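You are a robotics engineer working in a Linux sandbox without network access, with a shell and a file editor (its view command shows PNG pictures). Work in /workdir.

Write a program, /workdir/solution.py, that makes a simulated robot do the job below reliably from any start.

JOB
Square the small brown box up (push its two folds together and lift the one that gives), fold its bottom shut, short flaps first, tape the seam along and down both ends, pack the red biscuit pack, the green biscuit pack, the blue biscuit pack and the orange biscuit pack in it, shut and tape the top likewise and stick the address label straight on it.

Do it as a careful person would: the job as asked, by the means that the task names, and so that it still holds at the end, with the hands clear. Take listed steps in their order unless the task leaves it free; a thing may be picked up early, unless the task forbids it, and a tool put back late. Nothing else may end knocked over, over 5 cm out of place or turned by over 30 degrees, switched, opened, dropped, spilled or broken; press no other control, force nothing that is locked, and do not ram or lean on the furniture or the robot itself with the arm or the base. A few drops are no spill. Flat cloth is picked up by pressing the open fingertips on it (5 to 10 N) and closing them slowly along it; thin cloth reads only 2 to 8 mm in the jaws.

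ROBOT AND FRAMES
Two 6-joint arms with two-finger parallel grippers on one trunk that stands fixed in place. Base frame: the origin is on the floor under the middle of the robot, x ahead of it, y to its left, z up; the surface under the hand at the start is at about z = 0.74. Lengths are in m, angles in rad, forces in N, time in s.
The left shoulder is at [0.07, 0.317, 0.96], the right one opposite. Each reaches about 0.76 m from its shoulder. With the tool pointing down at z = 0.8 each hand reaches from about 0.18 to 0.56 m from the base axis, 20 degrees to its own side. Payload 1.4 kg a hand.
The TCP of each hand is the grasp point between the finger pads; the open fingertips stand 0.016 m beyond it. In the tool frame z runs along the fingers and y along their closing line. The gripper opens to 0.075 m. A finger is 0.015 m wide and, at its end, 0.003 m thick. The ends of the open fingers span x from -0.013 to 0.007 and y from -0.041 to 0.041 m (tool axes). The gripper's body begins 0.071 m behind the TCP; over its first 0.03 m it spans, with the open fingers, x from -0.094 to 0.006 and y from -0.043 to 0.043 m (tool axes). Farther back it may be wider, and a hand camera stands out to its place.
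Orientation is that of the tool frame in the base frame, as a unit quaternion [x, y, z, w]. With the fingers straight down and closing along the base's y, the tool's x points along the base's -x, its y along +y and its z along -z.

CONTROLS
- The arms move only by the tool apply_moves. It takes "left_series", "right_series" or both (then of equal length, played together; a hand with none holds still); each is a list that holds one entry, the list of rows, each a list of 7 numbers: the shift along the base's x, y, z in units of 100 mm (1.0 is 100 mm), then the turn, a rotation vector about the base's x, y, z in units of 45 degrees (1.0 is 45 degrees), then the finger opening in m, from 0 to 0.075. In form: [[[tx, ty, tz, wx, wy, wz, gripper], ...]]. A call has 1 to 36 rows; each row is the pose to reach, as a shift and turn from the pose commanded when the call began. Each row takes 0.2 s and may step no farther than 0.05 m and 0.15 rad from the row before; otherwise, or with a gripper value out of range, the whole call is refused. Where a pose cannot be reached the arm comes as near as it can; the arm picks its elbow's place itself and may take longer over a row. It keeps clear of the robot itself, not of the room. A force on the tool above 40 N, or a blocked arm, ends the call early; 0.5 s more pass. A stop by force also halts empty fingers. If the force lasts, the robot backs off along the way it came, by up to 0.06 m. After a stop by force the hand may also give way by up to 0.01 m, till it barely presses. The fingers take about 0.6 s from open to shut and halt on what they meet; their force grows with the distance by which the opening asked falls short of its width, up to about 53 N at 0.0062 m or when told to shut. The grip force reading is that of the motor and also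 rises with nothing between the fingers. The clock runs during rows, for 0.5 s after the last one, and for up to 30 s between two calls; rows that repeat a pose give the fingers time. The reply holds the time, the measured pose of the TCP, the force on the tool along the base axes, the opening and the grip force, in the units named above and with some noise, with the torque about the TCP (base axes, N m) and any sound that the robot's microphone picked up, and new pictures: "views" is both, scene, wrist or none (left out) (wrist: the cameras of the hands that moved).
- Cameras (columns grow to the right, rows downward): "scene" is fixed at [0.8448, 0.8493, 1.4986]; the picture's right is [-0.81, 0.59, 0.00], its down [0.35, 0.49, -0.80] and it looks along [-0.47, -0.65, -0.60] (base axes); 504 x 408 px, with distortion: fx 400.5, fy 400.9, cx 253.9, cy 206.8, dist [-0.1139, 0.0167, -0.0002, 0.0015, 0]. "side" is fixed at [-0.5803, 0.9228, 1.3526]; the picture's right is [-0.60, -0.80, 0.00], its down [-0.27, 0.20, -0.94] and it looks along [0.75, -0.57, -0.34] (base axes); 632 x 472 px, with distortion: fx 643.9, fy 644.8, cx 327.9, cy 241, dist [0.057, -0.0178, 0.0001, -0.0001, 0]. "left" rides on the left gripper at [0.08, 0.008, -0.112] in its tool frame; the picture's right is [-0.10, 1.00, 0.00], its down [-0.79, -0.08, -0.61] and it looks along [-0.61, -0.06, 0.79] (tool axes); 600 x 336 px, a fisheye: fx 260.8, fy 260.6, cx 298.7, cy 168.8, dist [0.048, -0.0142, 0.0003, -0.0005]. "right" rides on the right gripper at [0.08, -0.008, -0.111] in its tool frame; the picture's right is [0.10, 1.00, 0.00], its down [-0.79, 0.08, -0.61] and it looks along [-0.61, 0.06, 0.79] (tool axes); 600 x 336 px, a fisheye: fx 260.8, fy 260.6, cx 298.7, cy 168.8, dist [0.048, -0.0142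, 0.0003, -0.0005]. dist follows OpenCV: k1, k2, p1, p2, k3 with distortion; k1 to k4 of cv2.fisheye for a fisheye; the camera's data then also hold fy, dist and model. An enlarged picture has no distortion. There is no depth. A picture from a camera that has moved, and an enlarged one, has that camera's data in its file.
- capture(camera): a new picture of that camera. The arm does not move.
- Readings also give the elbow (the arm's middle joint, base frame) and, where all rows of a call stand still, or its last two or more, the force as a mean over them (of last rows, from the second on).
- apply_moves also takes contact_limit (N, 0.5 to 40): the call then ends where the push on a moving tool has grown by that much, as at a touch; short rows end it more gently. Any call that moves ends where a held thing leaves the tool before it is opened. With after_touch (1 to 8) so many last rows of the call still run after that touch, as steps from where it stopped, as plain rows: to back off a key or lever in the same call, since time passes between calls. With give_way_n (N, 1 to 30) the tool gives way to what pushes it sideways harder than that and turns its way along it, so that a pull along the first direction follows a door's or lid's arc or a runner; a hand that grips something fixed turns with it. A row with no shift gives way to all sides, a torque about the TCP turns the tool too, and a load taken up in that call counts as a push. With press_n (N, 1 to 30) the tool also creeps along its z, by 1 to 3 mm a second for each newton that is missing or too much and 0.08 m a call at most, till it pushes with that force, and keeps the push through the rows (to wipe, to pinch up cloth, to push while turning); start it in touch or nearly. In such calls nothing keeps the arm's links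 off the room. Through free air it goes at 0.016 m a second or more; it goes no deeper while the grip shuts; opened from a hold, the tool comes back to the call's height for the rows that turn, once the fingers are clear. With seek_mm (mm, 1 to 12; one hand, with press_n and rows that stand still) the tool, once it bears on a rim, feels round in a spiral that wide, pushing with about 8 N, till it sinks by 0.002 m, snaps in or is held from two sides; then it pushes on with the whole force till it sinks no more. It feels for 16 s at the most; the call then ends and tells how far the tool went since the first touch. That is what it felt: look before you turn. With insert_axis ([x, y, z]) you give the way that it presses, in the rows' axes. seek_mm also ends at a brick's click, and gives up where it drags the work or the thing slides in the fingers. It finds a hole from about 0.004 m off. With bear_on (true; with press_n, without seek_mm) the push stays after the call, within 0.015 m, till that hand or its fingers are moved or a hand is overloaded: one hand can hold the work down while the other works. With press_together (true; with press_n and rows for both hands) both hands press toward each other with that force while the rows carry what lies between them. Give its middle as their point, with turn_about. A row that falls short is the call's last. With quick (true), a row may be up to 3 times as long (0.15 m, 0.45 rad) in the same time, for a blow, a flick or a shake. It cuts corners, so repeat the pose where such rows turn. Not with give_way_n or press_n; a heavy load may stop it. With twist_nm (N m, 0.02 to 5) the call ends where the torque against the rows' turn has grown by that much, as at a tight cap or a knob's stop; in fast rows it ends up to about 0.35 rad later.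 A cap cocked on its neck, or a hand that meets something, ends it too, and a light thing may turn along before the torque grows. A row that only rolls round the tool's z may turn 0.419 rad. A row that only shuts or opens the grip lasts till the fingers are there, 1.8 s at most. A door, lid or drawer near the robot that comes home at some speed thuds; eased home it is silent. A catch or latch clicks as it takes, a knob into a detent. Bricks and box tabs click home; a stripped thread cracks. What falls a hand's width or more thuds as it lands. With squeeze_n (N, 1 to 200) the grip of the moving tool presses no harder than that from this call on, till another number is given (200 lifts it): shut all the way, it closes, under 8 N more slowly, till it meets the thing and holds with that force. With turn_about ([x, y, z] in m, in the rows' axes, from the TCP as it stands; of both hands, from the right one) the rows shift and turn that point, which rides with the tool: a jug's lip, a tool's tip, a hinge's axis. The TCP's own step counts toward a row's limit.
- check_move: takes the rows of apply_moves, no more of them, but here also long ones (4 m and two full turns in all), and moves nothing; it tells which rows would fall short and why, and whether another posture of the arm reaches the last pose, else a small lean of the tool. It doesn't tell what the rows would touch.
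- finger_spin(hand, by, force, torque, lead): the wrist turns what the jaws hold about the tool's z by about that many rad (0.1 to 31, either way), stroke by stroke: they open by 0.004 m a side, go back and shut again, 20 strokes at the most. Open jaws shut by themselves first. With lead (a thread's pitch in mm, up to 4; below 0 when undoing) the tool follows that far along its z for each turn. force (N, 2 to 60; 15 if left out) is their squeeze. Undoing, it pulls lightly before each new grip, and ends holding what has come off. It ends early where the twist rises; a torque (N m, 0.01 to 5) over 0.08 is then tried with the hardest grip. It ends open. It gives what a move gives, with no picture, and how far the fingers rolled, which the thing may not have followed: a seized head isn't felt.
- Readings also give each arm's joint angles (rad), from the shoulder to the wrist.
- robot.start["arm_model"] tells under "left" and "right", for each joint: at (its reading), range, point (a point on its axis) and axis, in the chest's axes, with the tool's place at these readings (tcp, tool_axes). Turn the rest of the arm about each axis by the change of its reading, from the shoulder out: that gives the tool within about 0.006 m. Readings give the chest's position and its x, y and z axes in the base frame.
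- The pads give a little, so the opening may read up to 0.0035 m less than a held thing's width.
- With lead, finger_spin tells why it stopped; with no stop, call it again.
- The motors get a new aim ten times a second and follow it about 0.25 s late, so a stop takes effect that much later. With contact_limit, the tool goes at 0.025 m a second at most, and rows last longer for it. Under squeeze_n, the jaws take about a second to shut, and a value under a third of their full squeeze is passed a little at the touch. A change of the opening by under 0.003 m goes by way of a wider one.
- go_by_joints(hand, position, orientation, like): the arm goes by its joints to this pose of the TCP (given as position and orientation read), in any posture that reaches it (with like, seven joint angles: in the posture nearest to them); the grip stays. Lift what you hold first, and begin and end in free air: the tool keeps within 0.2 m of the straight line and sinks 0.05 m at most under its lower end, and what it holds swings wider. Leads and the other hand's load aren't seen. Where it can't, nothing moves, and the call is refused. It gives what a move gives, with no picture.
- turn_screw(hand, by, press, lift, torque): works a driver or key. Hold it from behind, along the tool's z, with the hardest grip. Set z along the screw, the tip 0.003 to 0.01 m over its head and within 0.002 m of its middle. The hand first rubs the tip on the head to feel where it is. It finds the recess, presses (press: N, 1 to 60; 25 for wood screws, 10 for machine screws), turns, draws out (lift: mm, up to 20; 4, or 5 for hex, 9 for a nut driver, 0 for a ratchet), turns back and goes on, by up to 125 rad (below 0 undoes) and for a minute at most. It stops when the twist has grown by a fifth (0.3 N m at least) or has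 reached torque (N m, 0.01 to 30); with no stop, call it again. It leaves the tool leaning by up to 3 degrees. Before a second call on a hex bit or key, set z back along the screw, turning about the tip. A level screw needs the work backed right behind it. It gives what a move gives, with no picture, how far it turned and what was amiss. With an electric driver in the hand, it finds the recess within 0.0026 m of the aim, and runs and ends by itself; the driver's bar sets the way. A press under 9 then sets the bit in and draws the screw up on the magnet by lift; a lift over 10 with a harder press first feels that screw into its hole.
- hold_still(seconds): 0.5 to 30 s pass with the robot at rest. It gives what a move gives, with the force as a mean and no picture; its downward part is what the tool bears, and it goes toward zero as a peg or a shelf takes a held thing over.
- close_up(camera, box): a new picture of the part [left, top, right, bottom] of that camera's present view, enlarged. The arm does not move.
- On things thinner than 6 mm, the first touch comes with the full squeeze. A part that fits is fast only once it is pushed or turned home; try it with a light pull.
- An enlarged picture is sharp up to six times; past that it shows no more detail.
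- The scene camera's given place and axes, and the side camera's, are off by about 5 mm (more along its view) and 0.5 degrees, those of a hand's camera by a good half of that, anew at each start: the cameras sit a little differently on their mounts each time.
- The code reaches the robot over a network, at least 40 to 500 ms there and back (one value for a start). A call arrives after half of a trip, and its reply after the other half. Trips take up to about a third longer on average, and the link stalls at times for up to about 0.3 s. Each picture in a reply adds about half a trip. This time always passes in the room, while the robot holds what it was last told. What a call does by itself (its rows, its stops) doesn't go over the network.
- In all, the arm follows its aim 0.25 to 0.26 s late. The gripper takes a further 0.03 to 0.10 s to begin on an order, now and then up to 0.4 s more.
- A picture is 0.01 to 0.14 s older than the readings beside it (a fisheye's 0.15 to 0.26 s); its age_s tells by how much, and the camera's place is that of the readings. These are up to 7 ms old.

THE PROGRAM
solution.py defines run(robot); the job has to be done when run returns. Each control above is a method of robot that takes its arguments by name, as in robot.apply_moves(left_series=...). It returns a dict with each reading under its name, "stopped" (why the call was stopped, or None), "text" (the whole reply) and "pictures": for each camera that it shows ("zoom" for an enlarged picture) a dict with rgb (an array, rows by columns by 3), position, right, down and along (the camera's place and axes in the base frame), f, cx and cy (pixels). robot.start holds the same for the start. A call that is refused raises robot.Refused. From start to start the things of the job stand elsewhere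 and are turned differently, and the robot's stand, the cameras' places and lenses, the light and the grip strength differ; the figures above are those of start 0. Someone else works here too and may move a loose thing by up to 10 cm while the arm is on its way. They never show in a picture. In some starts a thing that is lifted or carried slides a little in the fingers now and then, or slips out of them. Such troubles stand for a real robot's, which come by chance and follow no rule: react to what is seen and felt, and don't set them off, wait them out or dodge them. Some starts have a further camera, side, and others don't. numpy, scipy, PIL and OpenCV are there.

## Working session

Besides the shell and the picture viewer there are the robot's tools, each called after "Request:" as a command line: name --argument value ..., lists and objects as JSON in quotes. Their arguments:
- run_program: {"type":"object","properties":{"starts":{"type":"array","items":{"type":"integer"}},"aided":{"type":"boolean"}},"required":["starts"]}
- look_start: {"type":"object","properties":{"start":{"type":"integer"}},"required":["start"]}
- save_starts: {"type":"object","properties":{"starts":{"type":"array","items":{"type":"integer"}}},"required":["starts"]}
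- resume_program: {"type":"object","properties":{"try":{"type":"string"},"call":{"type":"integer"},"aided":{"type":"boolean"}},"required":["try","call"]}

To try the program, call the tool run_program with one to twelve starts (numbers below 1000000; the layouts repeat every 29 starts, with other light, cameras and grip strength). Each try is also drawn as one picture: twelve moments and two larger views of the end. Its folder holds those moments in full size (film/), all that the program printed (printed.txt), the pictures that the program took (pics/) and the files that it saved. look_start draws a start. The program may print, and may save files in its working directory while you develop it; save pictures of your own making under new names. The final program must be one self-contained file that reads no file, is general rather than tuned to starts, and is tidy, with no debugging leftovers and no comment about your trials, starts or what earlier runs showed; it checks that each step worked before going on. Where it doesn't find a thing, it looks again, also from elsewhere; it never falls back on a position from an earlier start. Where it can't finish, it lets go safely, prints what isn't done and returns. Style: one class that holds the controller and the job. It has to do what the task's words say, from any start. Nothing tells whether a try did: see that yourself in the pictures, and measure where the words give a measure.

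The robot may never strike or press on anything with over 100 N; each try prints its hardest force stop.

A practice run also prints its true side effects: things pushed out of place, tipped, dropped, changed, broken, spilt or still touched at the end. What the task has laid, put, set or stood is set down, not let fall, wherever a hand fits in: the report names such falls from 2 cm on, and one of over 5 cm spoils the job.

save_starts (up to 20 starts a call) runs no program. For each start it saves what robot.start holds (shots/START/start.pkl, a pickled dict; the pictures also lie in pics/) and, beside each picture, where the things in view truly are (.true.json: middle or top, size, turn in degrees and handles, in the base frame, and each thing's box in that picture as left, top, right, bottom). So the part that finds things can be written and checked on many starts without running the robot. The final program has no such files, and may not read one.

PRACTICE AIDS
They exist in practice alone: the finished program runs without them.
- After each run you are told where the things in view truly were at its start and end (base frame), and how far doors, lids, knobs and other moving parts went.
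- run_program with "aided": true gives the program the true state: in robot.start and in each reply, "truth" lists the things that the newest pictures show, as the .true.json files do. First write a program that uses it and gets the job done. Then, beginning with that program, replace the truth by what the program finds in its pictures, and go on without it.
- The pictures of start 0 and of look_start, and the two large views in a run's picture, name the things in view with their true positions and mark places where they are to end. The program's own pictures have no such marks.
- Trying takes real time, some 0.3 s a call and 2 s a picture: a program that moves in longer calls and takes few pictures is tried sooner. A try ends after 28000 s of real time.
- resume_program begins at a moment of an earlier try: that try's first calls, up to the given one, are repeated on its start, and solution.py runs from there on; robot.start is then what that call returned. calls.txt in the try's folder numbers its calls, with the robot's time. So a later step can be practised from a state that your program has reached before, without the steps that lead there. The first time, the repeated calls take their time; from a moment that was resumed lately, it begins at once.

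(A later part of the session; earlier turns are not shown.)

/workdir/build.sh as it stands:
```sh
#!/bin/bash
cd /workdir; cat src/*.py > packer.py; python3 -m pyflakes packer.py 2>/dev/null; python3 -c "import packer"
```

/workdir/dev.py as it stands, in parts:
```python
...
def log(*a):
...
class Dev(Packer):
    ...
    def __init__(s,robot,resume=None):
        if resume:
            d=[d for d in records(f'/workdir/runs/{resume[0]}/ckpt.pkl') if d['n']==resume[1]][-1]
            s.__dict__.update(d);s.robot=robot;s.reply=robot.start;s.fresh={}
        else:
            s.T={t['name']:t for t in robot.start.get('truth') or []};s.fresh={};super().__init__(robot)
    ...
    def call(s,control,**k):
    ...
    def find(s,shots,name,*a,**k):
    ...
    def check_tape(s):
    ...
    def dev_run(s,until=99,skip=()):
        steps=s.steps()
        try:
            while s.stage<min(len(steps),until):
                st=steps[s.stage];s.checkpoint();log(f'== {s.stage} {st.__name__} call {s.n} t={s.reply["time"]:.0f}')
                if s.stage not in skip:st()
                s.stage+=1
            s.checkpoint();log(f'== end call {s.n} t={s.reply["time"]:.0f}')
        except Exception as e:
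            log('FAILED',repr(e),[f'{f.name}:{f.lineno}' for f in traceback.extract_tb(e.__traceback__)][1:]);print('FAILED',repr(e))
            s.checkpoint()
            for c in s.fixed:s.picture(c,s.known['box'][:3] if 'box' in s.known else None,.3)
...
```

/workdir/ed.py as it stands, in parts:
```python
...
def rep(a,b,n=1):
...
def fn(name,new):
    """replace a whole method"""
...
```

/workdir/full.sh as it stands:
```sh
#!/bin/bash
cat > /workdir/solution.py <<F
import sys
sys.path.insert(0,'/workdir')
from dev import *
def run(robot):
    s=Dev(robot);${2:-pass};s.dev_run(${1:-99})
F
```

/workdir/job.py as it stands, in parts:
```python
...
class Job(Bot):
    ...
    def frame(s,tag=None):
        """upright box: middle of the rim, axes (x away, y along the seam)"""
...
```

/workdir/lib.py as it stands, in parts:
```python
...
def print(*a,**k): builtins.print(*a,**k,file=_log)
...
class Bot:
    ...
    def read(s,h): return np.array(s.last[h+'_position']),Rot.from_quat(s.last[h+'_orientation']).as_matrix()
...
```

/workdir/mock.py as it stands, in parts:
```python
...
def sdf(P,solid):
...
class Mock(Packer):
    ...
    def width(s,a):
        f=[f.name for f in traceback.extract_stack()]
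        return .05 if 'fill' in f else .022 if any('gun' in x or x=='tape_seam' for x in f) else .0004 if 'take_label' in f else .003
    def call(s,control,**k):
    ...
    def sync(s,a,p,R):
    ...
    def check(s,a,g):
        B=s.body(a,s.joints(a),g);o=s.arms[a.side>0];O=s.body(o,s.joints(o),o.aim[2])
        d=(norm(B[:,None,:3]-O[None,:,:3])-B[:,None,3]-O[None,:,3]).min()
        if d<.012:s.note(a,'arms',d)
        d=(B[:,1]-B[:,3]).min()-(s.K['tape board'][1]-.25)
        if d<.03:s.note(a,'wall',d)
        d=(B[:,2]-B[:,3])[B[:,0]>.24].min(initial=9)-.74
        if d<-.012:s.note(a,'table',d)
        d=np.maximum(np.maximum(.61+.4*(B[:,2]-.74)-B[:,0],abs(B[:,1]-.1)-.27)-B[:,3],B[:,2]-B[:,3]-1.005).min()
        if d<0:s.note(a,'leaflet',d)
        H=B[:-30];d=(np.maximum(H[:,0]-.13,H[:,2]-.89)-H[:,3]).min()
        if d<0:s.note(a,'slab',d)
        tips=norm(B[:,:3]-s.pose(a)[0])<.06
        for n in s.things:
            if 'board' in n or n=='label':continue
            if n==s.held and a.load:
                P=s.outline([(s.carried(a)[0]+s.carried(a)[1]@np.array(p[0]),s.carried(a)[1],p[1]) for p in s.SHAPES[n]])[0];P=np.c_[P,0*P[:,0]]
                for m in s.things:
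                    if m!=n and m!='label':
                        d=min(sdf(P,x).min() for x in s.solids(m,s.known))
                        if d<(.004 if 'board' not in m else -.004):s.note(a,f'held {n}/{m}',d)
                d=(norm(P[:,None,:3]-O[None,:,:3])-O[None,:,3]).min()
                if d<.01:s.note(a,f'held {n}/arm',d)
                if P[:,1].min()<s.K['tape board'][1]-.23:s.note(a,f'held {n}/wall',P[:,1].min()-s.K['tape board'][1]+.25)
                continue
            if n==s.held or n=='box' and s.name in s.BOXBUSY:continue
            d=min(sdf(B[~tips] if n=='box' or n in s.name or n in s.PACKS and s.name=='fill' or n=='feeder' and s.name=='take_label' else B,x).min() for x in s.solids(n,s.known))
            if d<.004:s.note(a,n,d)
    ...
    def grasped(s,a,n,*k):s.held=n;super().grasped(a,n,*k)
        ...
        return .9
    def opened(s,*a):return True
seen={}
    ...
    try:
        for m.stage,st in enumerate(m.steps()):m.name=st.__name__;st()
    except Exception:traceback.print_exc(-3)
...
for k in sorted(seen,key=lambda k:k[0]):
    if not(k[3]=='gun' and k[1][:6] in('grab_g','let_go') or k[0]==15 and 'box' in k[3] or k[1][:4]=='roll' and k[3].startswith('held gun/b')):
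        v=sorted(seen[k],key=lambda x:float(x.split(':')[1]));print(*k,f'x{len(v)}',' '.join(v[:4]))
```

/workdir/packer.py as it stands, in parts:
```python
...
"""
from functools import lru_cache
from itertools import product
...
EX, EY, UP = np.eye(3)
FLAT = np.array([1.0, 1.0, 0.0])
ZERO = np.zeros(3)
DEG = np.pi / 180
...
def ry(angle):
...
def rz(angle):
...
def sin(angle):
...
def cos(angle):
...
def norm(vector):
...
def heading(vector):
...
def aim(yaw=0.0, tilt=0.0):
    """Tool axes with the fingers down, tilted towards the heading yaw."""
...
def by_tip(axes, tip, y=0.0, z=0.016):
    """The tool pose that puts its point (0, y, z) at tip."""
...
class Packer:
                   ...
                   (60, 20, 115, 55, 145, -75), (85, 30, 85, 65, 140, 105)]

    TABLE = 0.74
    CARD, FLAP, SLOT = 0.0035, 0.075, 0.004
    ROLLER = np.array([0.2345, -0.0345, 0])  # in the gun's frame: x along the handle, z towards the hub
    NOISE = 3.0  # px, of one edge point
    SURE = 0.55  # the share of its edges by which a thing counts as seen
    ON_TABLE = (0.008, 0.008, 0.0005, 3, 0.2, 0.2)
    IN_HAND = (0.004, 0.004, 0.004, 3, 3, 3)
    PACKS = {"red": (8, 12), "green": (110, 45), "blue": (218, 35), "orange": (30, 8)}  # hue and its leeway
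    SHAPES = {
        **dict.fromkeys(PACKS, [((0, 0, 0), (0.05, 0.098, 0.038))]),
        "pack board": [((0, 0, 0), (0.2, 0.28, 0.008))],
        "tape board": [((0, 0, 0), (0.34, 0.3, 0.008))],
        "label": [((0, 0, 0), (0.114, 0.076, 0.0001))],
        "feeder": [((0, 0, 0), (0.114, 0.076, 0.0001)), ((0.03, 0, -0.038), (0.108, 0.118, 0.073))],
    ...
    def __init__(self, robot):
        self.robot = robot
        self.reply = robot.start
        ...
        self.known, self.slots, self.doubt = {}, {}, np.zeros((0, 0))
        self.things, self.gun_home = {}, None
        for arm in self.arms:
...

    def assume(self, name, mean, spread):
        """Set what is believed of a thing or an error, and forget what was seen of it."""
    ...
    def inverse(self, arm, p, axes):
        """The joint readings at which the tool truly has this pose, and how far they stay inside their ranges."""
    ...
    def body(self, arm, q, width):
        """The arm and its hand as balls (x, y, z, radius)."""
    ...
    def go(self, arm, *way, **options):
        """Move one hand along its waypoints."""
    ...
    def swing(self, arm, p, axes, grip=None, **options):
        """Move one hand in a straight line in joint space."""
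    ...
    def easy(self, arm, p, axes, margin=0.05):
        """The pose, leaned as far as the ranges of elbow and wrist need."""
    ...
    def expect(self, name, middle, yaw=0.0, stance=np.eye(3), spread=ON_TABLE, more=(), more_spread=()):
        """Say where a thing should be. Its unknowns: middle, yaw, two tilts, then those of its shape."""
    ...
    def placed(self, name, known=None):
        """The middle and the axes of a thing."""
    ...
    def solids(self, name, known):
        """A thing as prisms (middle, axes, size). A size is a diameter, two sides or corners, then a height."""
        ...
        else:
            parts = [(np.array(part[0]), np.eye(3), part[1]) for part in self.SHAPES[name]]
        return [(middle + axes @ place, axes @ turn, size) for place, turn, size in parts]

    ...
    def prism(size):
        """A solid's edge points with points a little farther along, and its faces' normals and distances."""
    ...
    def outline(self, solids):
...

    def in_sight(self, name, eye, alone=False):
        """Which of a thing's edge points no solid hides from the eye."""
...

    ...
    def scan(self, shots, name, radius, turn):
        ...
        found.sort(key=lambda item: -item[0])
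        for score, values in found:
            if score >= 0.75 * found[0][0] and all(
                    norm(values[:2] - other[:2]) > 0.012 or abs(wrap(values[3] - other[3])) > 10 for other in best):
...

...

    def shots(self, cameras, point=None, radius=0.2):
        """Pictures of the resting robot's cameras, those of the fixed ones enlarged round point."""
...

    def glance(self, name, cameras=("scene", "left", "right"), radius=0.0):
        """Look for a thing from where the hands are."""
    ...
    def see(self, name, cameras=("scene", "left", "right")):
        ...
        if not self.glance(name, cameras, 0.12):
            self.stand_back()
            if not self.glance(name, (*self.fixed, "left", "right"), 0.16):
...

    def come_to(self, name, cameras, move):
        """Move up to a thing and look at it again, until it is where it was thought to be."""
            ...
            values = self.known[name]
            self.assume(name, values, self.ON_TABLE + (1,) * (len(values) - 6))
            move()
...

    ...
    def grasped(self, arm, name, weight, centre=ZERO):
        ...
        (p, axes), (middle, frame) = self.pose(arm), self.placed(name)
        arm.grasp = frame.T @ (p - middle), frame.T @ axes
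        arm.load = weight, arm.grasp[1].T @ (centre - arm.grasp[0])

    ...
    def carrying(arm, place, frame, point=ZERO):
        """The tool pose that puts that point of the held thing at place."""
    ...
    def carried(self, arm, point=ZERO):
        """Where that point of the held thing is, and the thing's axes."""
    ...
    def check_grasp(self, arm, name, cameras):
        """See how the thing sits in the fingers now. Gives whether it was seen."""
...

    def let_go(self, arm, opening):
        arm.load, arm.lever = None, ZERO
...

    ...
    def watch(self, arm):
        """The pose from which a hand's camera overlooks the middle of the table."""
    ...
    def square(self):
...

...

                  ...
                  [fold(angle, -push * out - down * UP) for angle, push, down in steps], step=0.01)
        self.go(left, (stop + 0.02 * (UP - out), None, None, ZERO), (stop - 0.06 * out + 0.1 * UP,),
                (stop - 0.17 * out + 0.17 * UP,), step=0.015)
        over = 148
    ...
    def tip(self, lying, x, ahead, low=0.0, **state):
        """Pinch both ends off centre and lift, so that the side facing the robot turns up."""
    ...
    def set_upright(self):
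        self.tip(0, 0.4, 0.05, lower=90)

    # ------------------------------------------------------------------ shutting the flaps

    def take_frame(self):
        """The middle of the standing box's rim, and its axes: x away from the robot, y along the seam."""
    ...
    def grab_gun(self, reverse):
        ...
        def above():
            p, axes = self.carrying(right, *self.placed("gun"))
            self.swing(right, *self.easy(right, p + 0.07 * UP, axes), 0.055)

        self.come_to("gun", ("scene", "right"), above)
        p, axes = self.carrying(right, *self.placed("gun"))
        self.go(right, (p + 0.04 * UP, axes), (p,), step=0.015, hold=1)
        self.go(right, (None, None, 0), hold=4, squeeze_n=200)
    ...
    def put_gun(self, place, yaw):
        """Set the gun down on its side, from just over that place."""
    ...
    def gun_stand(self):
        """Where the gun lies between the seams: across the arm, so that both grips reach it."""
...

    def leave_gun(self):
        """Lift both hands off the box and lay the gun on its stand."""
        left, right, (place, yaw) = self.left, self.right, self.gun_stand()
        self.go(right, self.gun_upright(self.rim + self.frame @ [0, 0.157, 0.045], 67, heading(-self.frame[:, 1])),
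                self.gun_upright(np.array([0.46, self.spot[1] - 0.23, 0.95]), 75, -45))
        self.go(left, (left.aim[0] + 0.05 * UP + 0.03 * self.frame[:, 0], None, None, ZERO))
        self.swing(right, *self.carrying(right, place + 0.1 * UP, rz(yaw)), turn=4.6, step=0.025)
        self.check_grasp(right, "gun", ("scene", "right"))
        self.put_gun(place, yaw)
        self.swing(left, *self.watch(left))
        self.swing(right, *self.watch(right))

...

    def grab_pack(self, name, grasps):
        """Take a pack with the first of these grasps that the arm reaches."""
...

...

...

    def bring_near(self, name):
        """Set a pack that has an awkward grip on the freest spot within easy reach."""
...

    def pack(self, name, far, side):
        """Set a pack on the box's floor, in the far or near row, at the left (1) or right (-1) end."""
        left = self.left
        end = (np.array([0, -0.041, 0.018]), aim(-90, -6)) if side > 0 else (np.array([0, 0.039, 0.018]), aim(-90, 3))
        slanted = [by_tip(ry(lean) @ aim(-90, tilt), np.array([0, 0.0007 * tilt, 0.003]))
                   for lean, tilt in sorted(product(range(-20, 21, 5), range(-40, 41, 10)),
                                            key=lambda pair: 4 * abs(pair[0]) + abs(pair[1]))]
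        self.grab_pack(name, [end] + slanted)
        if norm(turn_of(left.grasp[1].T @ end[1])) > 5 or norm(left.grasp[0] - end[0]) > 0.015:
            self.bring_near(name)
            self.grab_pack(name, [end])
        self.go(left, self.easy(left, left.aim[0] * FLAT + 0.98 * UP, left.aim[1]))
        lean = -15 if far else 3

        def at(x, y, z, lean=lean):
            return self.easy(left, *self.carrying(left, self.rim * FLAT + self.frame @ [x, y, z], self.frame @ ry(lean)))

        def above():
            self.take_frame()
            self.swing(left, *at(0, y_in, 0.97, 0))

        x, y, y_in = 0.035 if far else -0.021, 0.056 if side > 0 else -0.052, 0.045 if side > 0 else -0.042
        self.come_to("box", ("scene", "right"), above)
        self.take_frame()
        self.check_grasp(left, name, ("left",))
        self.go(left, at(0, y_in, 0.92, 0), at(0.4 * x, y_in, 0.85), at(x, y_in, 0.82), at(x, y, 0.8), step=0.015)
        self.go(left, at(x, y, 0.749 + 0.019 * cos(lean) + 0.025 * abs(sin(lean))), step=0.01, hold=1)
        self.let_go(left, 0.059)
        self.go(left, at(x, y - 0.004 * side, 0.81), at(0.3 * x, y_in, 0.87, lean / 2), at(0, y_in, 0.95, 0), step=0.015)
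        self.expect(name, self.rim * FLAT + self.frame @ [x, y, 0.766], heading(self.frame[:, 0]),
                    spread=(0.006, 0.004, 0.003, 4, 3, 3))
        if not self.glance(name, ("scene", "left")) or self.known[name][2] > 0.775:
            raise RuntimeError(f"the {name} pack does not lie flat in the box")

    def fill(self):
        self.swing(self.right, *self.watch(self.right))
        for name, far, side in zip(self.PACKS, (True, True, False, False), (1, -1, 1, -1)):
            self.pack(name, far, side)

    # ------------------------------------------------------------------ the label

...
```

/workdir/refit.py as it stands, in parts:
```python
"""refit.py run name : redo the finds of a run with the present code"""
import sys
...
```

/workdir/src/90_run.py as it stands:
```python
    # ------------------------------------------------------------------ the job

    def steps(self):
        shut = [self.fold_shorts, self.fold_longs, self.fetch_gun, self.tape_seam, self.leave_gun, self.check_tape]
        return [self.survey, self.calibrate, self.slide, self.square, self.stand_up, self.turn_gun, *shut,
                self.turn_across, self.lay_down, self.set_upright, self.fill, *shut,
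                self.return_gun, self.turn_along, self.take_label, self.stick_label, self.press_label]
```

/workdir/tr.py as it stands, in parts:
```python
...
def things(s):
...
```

View /workdir/pics/a.png

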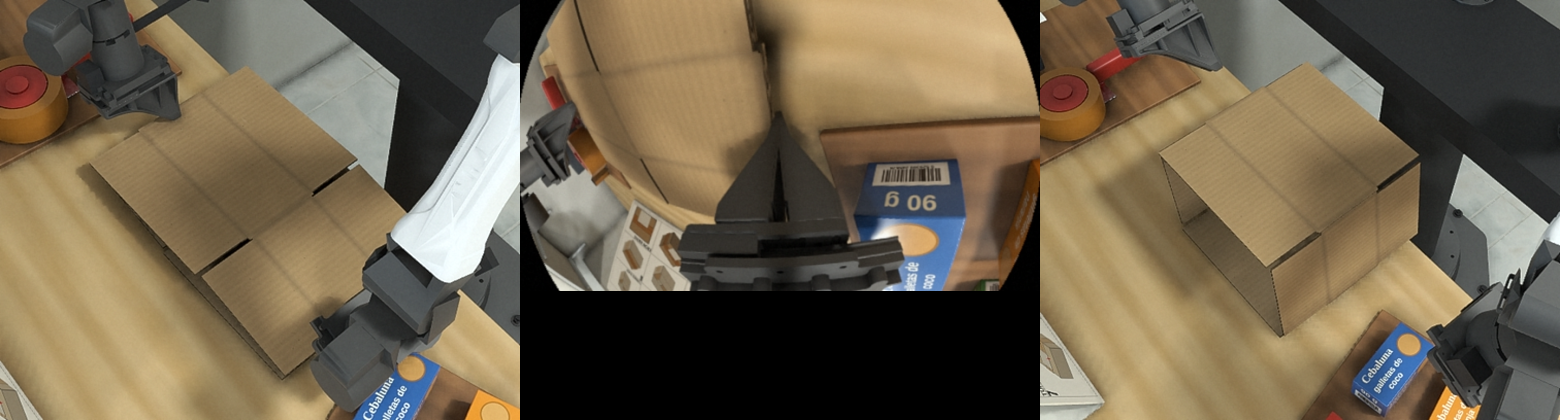

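```bash
cd /workdir && python3 - <<'E'
from ed import *
rep('''(stop + 0.02 * (UP - out), None, None, ZERO), (stop - 0.06 * out + 0.1 * UP,),
                (stop - 0.17 * out + 0.17 * UP,), step=0.015)''','''(stop + 0.03 * UP - 0.008 * out, None, None, ZERO), (stop - 0.03 * out + 0.1 * UP,),
                (stop - 0.15 * out + 0.17 * UP,), step=0.015)''')
rep('''    IN_HAND = (''','''    LOOSE = (0.008, 0.008, 0.004, 3, 2, 2)
    IN_HAND = (''')
rep("self.things, self.gun_home = {}, None","self.things, self.shapes, self.gun_home = {}, dict(self.SHAPES), None")
rep("for part in self.SHAPES[name]]","for part in self.shapes[name]]")
rep('''    def in_sight(self''','''    def room(self, balls, but):
        """How far the balls stay from all things but that one."""
        gaps = [((balls[:, :3] - middle) @ axes @ self.prism(size)[1].T - self.prism(size)[2]).max(1) - balls[:, 3]
                for name in self.things if name != but for middle, axes, size in self.solids(name, self.known)]
        return np.min(gaps)

    def in_sight(self''')
rep('''        for score, values in found:
            if score >= 0.75 * found[0][0] and all(''','''        twins = [self.known[other] for other in self.things if other != name and {name, other} <= set(self.PACKS)]
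        found = [item for item in found if all(norm(item[1][:3] - twin[:3]) > 0.03 for twin in twins)]
        for score, values in found:
            if score >= 0.75 * found[0][0] and all(''')
rep('''    def shots(self, cameras''','''    def choose(self, shots, name, guesses, radius, turn):
        """Find a thing that may be in several states; each guess sets one up. Gives the one that fits best, or None."""
        known, doubt = self.known, self.doubt
        results = [(0.01, None, known, doubt, dict(self.things), dict(self.shapes))]
        for i, guess in enumerate(guesses):
            self.known, self.doubt = dict(known), doubt.copy()
            guess()
            share = self.find(shots, name, radius, turn)
            results.append((share, i, self.known, self.doubt, dict(self.things), dict(self.shapes)))
        _, best, self.known, self.doubt, self.things, self.shapes = max(results, key=lambda result: result[0])
        return best

    def shots(self, cameras''')
rep('''            self.assume(name, values, self.ON_TABLE + (1,) * (len(values) - 6))''','''            self.assume(name, values, self.LOOSE if name in self.PACKS else self.ON_TABLE + (1,) * (len(values) - 6))''')
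rep('''        arm.grasp = frame.T @ (p - middle), frame.T @ axes
''','''        arm.holds, arm.grasp = name, (frame.T @ (p - middle), frame.T @ axes)
''')
rep('''    def let_go(self''','''    def reaches(self, arm, p, axes):
        q, margin = self.inverse(arm, p, axes)
        return margin > 0.1 and q[2] > 0.6

    def close_on(self, arm, name, low, high, squeeze):
        """Lower the open hand round a thing and shut it, unless a finger lands on it."""
        p, axes = self.carrying(arm, *self.placed(name))
        opening = arm.aim[2]
        self.go(arm, (p + 0.03 * UP, axes), (p,), step=0.012, hold=1)
        if self.pose(arm)[0][2] < p[2] + 0.008:
            self.go(arm, (None, None, 0), hold=5, squeeze_n=squeeze)
            if low < self.width(arm) < high:
                return
            self.go(arm, (None, None, opening), hold=2)
        self.go(arm, self.easy(arm, p + 0.07 * UP, axes))
        raise RuntimeError(f"missed the {name}")

    def let_go(self''')
rep('''        p, axes = self.carrying(right, *self.placed("gun"))
        self.go(right, (p + 0.04 * UP, axes), (p,), step=0.015, hold=1)
        self.go(right, (None, None, 0), hold=4, squeeze_n=200)
        if not 0.017 < self.width(right) < 0.03:
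            raise RuntimeError("missed the gun's handle")
''','''        self.close_on(right, "gun", 0.017, 0.03, 200)
''')
fn('grab_pack','''
    def end_grasp(self, name, side):
        """The grasp by one end, with which the hand stays in the middle of the box."""
        height = self.shapes[name][0][1][2] / 2 - 0.001
        return (np.array([0, -0.041, height]), aim(-90, -6)) if side > 0 else (np.array([0, 0.039, height]), aim(-90, 3))

    def pick_grasp(self, name, side):
        """Choose a grasp that is within reach and has room, the one by the end if possible."""
        left, (middle, frame) = self.left, self.placed(name)
        slanted = [by_tip(ry(lean) @ aim(-90, tilt), np.array([0, 0.0007 * tilt, 0.003]))
                   for lean, tilt in sorted(product(range(-20, 21, 5), range(-40, 41, 10)),
                                            key=lambda pair: 4 * abs(pair[0]) + abs(pair[1]))]
        for opening, gap in ((0.072, 0.001), (0.062, -0.003)):
            for i, left.grasp in enumerate([self.end_grasp(name, side)] + slanted):
                for turn in (0, 180):
                    p, axes = self.carrying(left, middle, frame @ rz(turn))
                    if self.reaches(left, p, axes) and self.room(
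                            self.body(left, self.inverse(left, p, axes)[0], opening), name) > gap:
                        self.things[name] = self.things[name] @ rz(turn)
                        return opening, i == 0
        raise RuntimeError(f"the {name} pack is out of reach")

    def grab_pack(self, name, side):
        """Take a pack. Gives whether it is held by its end."""
        left = self.left

        def above(height):
            opening = self.pick_grasp(name, side)[0]
            p, axes = self.carrying(left, *self.placed(name))
            self.swing(left, *self.easy(left, p + height * UP, axes), opening)

        for height in (0.11, 0.05):
            self.come_to(name, ("left",), lambda: above(height))
        by_end = self.pick_grasp(name, side)[1]
        self.close_on(left, name, 0.033, 0.06, 25)
        self.grasped(left, name, 0.9)
        self.go(left, (left.aim[0] + 0.04 * UP,), self.easy(left, left.aim[0] + 0.08 * UP, left.aim[1]))
        return by_end
''')
fn('bring_near','''
    def bring_near(self, name, side):
        """Set the held pack down on a free spot at which the arm reaches its end."""
        left, (board, board_axes), (start, frame) = self.left, self.placed("pack board"), self.carried(self.left)
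        margins = {"box": 0.13, "pack board": 0.06, **{other: 0.085 for other in self.PACKS if other != name}}
        spots = np.array(list(product(np.arange(self.known["tape board"][0] - 0.14, 0.5, 0.01),
                                      np.arange(0.22, 0.6, 0.01), [0.74 + self.shapes[name][0][1][2] / 2])))
        spots[:, 2] += 0.008 * (np.abs((spots - board) @ board_axes)[:, :2] < [0.1, 0.14]).all(1)
        free = np.min([norm((self.outline(self.solids(other, self.known))[0] - spots[:, None])[..., :2]).min(1) - margin
                       for other, margin in margins.items()], 0)
        end = SimpleNamespace(grasp=self.end_grasp(name, side))
        for spot in spots[np.argsort(norm(spots - start) - 10 * np.minimum(free, 0.02))[:200]]:
            for yaw in heading(frame[:, 0]) + np.array([0, -30, 30, -60, 60]):
                if self.reaches(left, *self.carrying(left, spot, rz(yaw))) and any(
                        self.inverse(left, *pose)[1] > 0.25 and self.inverse(left, *pose)[0][2] > 0.85
                        for pose in (self.carrying(end, spot, rz(yaw + turn)) for turn in (0, 180))):
                    self.go(left, *[self.carrying(left, spot + height * UP, rz(yaw)) for height in (0.08, 0.02, 0)],
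                            step=0.015)
                    self.let_go(left, 0.068)
                    self.go(left, self.easy(left, left.aim[0] + 0.1 * UP, left.aim[1]))
                    return self.expect(name, spot, yaw)
        raise RuntimeError(f"there is no spot to take the {name} pack anew")

    def packed(self, name):
        """Whether all of the pack lies in the box, under its flaps."""
        points = (self.outline(self.solids(name, self.known))[0] - self.rim) @ self.frame
        return (np.abs(points[:, :2]) < [0.085, 0.12]).all() and points[:, 2].max() < -0.008

    def seek_pack(self, name, near):
        """Find a pack that has slipped: flat or on its side, on the table or in the box."""
        def guess(size, floor):
            self.shapes[name] = [((0, 0, 0), size)]
            self.expect(name, near * FLAT + (floor + size[2] / 2) * UP, spread=(0.008, 0.008, 0.005, 3, 6, 6))

        guesses = [partial(guess, size, 0.745) for size in ((0.05, 0.098, 0.038), (0.038, 0.098, 0.05))]
        over = np.array([min(near[0], 0.45), near[1], 0.97])
        for view in ((over, aim(-60, 0)), (self.rim * FLAT + [0, 0.01, 0.97], aim(-90, 0)), self.watch(self.left)):
            self.swing(self.left, *self.easy(self.left, *view), 0.072)
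            if self.choose(self.shots((*self.fixed, "left", "right"), near * FLAT + 0.77 * UP, 0.25),
                           name, guesses, 0.2, 90) is not None:
                return
        raise RuntimeError(f"cannot find the {name} pack")
''')
fn('pack','''
    def pack(self, name, far, side):
        """Set a pack in the box, in the far or near row, at the left (1) or right (-1) end."""
        left, lean = self.left, -15 if far else 3
        x, y, y_in = 0.035 if far else -0.021, 0.056 if side > 0 else -0.052, 0.045 if side > 0 else -0.042

        def at(x, y, z, lean=lean):
            return self.easy(left, *self.carrying(left, self.rim * FLAT + self.frame @ [x, y, z], self.frame @ ry(lean)))

        def above():
            self.take_frame()
            self.swing(left, *at(0, y_in, 0.97, 0))

        self.take_frame()
        if self.packed(name):
            return
        while not self.grab_pack(name, side):
            self.bring_near(name, side)
        self.go(left, self.easy(left, left.aim[0] * FLAT + 0.98 * UP, left.aim[1]))
        self.come_to("box", ("scene", "right"), above)
        self.take_frame()
        self.check_grasp(left, name, ("left",))
        width, length, height = self.shapes[name][0][1]
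        others = [(self.outline(self.solids(other, self.known))[0] - self.rim * FLAT) @ self.frame
                  for other in self.PACKS if other != name]
        floor = max(points[(np.abs(points[:, :2] - [x, y]) < [width / 2 - 0.008, length / 2 - 0.008]).all(1), 2]
                    .max(initial=0.747) for points in others)
        low = floor + 0.002 + height / 2 * cos(lean) + width / 2 * abs(sin(lean))
        self.go(left, at(0, y_in, 0.92, 0), at(0.4 * x, y_in, 0.85), at(x, y_in, max(0.82, low)),
                at(x, y, max(0.8, low)), step=0.015)
        self.go(left, at(x, y, low), step=0.01, hold=1)
        self.let_go(left, width + 0.009)
        self.go(left, at(x, y - 0.004 * side, low + 0.04), at(0.3 * x, y_in, 0.87, lean / 2), at(0, y_in, 0.95, 0),
                step=0.015)
        place = self.rim * FLAT + self.frame @ [x, y, floor + height / 2]
        self.expect(name, place, heading(self.frame[:, 0]), spread=(0.006, 0.004, 0.003, 4, 3, 3))
        if not self.glance(name, ("scene", "left")):
            self.seek_pack(name, place)
        if not self.packed(name):
            raise RuntimeError(f"the {name} pack does not lie in the box")
''')
fn('fill','')
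rep("from functools import lru_cache","from functools import lru_cache, partial")
rep('''        self.tip(0, 0.4, 0.05, lower=90)
''','''        self.tip(0, 0.4, 0.05, lower=90)
        self.swing(self.right, *self.watch(self.right))
''')
open('src/90_run.py','w').write('''    # ------------------------------------------------------------------ the job

    def recover(self, arms):
        """Get these hands empty and clear, and find again what has slipped out of them."""
        self.call("hold_still", seconds=0.6)
        lost = []
        for arm in arms:
            if arm.load and self.width(arm) < 0.01:
                lost.append((arm.holds, self.carried(arm)[0]))
                arm.load, arm.lever = None, ZERO
        self.stand_back(arms)
        for name, near in lost:
            if name == "gun":
                self.seek_gun(near)
            else:
                self.seek_pack(name, near)
        for arm in arms:
            if arm.load and arm.holds == "gun":
                self.stow_gun()
            elif arm.load:
                self.bring_near(arm.holds, 1)

    def steps(self):
        shut = [self.fold_shorts, self.fold_longs, self.fetch_gun, self.tape_seam, self.leave_gun, self.check_tape]
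        fill = [partial(self.pack, *place) for place in zip(self.PACKS, (True, True, False, False), (1, -1, 1, -1))]
        return [self.survey, self.calibrate, self.slide, self.square, self.stand_up, self.turn_gun, *shut,
                self.turn_across, self.lay_down, self.set_upright, *fill, *shut,
                self.return_gun, self.turn_along, self.take_label, self.stick_label, self.press_label]

    def attempt(self, step):
        """Do a step, and after a mishap recover and do it again."""
        for tries in range(4):
            try:
                if tries:
                    self.recover([self.right] if step == self.fetch_gun else self.arms)
                return step()
            except (RuntimeError, self.robot.Refused) as trouble:
                self.report(trouble)
        raise RuntimeError("too many tries")

    def report(self, trouble):
        print("Trouble:", trouble)
''')
fn('stand_back','''
    def stand_back(self, arms=None):
        """Lift the hands clear and take them to their watching poses."""
        for arm in arms or self.arms:
            p, axes = arm.aim[:2]
            back = p - 0.03 * axes[:, 2]
            high = back * FLAT + max(back[2], 0.96) * UP
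            self.go(arm, (back, None, None, ZERO), self.easy(arm, high, axes))
        for arm in arms or self.arms:
            self.swing(arm, *self.watch(arm))
            self.sync(arm, *self.watch(arm))
''')
rep('''        self.swing(right, *self.carrying(right, place + 0.1 * UP, rz(yaw)), turn=4.6, step=0.025)
        self.check_grasp(right, "gun", ("scene", "right"))
        self.put_gun(place, yaw)
        self.swing(left''','''        self.stow_gun()
        self.swing(left''')
rep('''        left, right, (place, yaw) = self.left, self.right, self.gun_stand()
''','''        left, right = self.arms
''')
rep('''    def leave_gun(self):''','''    def stow_gun(self):
        right, (place, yaw) = self.right, self.gun_stand()
        self.swing(right, *self.carrying(right, place + 0.1 * UP, rz(yaw)), turn=4.6, step=0.025)
        self.check_grasp(right, "gun", ("scene", "right"))
        self.put_gun(place, yaw)

    def seek_gun(self, near):
        self.expect("gun", near * FLAT + 0.774 * UP, spread=self.LOOSE)
        if not self.find(self.shots((*self.fixed, "left", "right"), self.known["gun"][:3], 0.35), "gun", 0.2, 180):
            raise RuntimeError("cannot find the gun")

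    def leave_gun(self):''')
s=open('dev.py').read()
s=s.replace("{st.__name__} call","{getattr(st,'__name__',None) or 'pack_'+st.args[0]} call").replace("if s.stage not in skip:st()","if s.stage not in skip:s.attempt(st)")
s=s.replace("    stage=0\n","""    stage=0;patient=('pack','turn_gun','fetch_gun','return_gun','turn_a','slide','take_label')
    def report(s,e):
        tb=[f'{f.name}:{f.lineno}' for f in traceback.extract_tb(e.__traceback__)][1:]
        log('RETRY',str(e)[:70],' '.join(tb[:4]))
        if not tb[0].startswith(s.patient):raise Exception(str(e))
""")
s=s.replace("s.__dict__.update(d);s.robot=robot;","s.shapes=dict(s.SHAPES);s.__dict__.update(d);s.robot=robot;")
open('dev.py','w').write(s)
s=open('mock.py').read()
s=s.replace("'fill' in f","'pack' in f").replace("s.name=='fill'","s.name=='pack'").replace("m.name=st.__name__","m.name=getattr(st,'__name__','pack')").replace("k[0]==15 and","15<=k[0]<=18 and").replace("k[1][:6] in('grab_g','let_go')","k[1][:6] in('grab_g','let_go','close_')")
s=s.replace("    def opened(","    def check_tape(s):pass\n    def opened(")
open('mock.py','w').write(s)
for f in('show.py','ds.py','refit.py'):
    s=open(f).read().replace("s.__dict__.update(d);","s.shapes=dict(s.SHAPES);s.__dict__.update(d);");open(f,'w').write(s)
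E
./build.sh; (python3 mock.py 0 1 2 3 4 5 > /tmp/m1 2>&1 & python3 mock.py 6 7 8 9 10 11 > /tmp/m2 2>&1; wait); cat /tmp/m1 /tmp/m2 | grep -v "^[0-9] \|^1[0-4] " | cut -c1-120 | head -40
```

```text
Still running in the background as job /tmp/bash_jobs.1000/1429e2777e83 (pid 9454).
```

```bash
cd /workdir; cat /tmp/bash_jobs.1000/1429e2777e83/rc /tmp/bash_jobs.1000/1429e2777e83/stdout /tmp/bash_jobs.1000/1429e2777e83/stderr 2>&1 | head; ps aux | grep mock | head -4 | cut -c1-150; wc -l /tmp/m1 /tmp/m2
```

```text
cat: /tmp/bash_jobs.1000/1429e2777e83/rc: No such file or directory
agent     9593  0.0  0.0   4320  2676 ?        S    08:05   0:00 grep mock
 28 /tmp/m1
  0 /tmp/m2
 28 total
```

```bash
cd /workdir && kill -- -$(cat /tmp/bash_jobs.1000/1429e2777e83/pid); cut -c1-120 /tmp/m1 | grep -v "^[0-9] \|^1[0-4] "; python3 - <<'E'
from ed import *
rep('''        while not self.grab_pack(name, side):
            self.bring_near(name, side)
''','''        if not self.grab_pack(name, side):
            self.bring_near(name, side)
            if not self.grab_pack(name, side):
                raise RuntimeError(f"cannot take the {name} pack by its end")
''')
E
./build.sh; (timeout 250 python3 mock.py 6 7 8 > /tmp/m1 2>&1 & timeout 250 python3 mock.py 9 10 11 > /tmp/m2 2>&1; wait); cat /tmp/m1 /tmp/m2 | grep -v "^[0-9] \|^1[0-4] \|^  " | cut -c1-120 | head -40
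```

```text
16 above:1283 l leaflet x1 2:-18
16 close_on:741 l leaflet x1 2:-34
16 close_on:743 l leaflet x1 2:-6
18 above:1283 l leaflet x1 2:-6
18 close_on:741 l leaflet x1 2:-1
18 close_on:743 l leaflet x1 2:-1
20 fold_longs:1066 l lean x1 4:-3
20 tow:1041 l lean x1 4:-3
Traceback (most recent call last):
RuntimeError: cannot take the red pack by its end
```

```bash
cd /workdir && cat > /tmp/dbg.py <<'E'
import sys;sys.path.insert(0,'/workdir');sys.argv=['x']
exec(open('/workdir/mock.py').read().split('seen={}')[0])
Mock.check=lambda *a:None
for n in (6,7,8,9,10,11):
    m=Mock(n)
    try:
        for m.stage,st in enumerate(m.steps()[:19]):m.name=getattr(st,'__name__','pack');st()
    except RuntimeError as e:
        print(n,e,m.placed('red')[0],heading(m.placed('red')[1][:,0]))
        l=m.left;l.grasp=m.end_grasp('red',1)
        for t in(0,180):
            p,R=m.carrying(l,m.placed('red')[0],m.placed('red')[1]@rz(t));q,mg=m.inverse(l,p,R);B=m.body(l,q,.072)
            print(t,q/DEG,mg,{k:round(min(sdf(B,x).min() for x in m.solids(k,m.known)),3) for k in m.things})
E
timeout 300 python3 /tmp/dbg.py
```

```text
11 cannot take the red pack by its end [0.495 0.45  0.767] -166.00000000000003
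0 [-31.744  57.592  65.726  57.826  84.602  72.176] 0.5267438404980063 {'gun': np.float64(0.574), 'feeder': np.float64(0.773), 'tape board': np.float64(0.602), 'box': np.float64(0.157), 'red': np.float64(0.01), 'green': np.float64(-0.003), 'blue': np.float64(0.088), 'orange': np.float64(0.085), 'pack board': np.float64(0.021)}
180 [ -6.33   52.872  74.973  52.356  96.012 -82.287] 0.6222206534259266 {'gun': np.float64(0.547), 'feeder': np.float64(0.765), 'tape board': np.float64(0.594), 'box': np.float64(0.127), 'red': np.float64(0.01), 'green': np.float64(0.037), 'blue': np.float64(-0.003), 'orange': np.float64(0.038), 'pack board': np.float64(0.021)}
```

```bash
cd /workdir && cat > /tmp/dbg.py <<'E'
import sys;sys.path.insert(0,'/workdir');sys.argv=['x']
exec(open('/workdir/mock.py').read().split('seen={}')[0])
Mock.check=lambda *a:None
m=Mock(11)
for m.stage,st in enumerate(m.steps()[:15]):m.name=getattr(st,'__name__','pack');st()
for k in m.things:print(k,m.known[k][:4])
l=m.left;l.grasp=m.end_grasp('red',1)
for t in(0,180):
    p,R=m.carrying(l,m.placed('red')[0],m.placed('red')[1]@rz(t));q,mg=m.inverse(l,p,R);B=m.body(l,q,.072)
    print(t,q/DEG,mg,m.room(B,'red'))
E
timeout 300 python3 /tmp/dbg.py
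```

```text
gun [ 0.43  -0.529  0.777 65.176]
feeder [ 0.575 -0.533  0.823  4.   ]
tape board [ 0.525 -0.456  0.744  4.   ]
box [0.4  0.03 0.79 0.  ]
red [  0.504   0.47    0.767 -16.   ]
green [  0.41    0.488   0.767 -13.   ]
blue [  0.476   0.329   0.767 -10.   ]
orange [ 0.382  0.347  0.767 -7.   ]
pack board [  0.443   0.408   0.744 -11.   ]
0 [  -9.847   43.665   92.309   40.793   95.5   -115.975] 0.034862012681818655 0.006307300113888957
180 [-29.952  83.914  13.661  86.064  86.131  43.915] -0.09157532925199435 0.013055677065076824
```

```bash
cd /workdir && python3 - <<'E'
from ed import *
fn('reaches','')
rep('''    def pick_grasp(self''','''    def suits(self, name, p, axes, opening=0.072, gap=0.001, margin=0.1):
        """Whether the left hand reaches this pose at a pack, with room round it."""
        q, inside = self.inverse(self.left, p, axes)
        return inside > margin and q[2] > 0.5 + margin and self.room(self.body(self.left, q, opening), name) > gap

    def pick_grasp(self''')
rep('''                    p, axes = self.carrying(left, middle, frame @ rz(turn))
                    if self.reaches(left, p, axes) and self.room(
                            self.body(left, self.inverse(left, p, axes)[0], opening), name) > gap:
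''','''                    if self.suits(name, *self.carrying(left, middle, frame @ rz(turn)), opening, gap):
''')
rep('''                if self.reaches(left, *self.carrying(left, spot, rz(yaw))) and any(
                        self.inverse(left, *pose)[1] > 0.25 and self.inverse(left, *pose)[0][2] > 0.85
                        for pose in (self.carrying(end, spot, rz(yaw + turn)) for turn in (0, 180))):
''','''                if self.suits(name, *self.carrying(left, spot, rz(yaw))) and any(
                        self.suits(name, *self.carrying(end, spot, rz(yaw + turn)), gap=0.008, margin=0.25)
                        for turn in (0, 180)):
''')
E
./build.sh; (timeout 250 python3 mock.py 0 2 5 > /tmp/m1 2>&1 & timeout 250 python3 mock.py 6 11 > /tmp/m2 2>&1; wait); cat /tmp/m1 /tmp/m2 | grep -v "^[0-9] \|^1[0-4] \|^  " | cut -c1-120 | head -30; ./full.sh
```

```text
16 above:1282 l leaflet x1 2:-18
16 close_on:737 l leaflet x1 2:-34
16 close_on:739 l leaflet x1 2:-6
18 above:1282 l leaflet x1 2:-6
18 close_on:737 l leaflet x1 2:-1
18 close_on:739 l leaflet x1 2:-1
```

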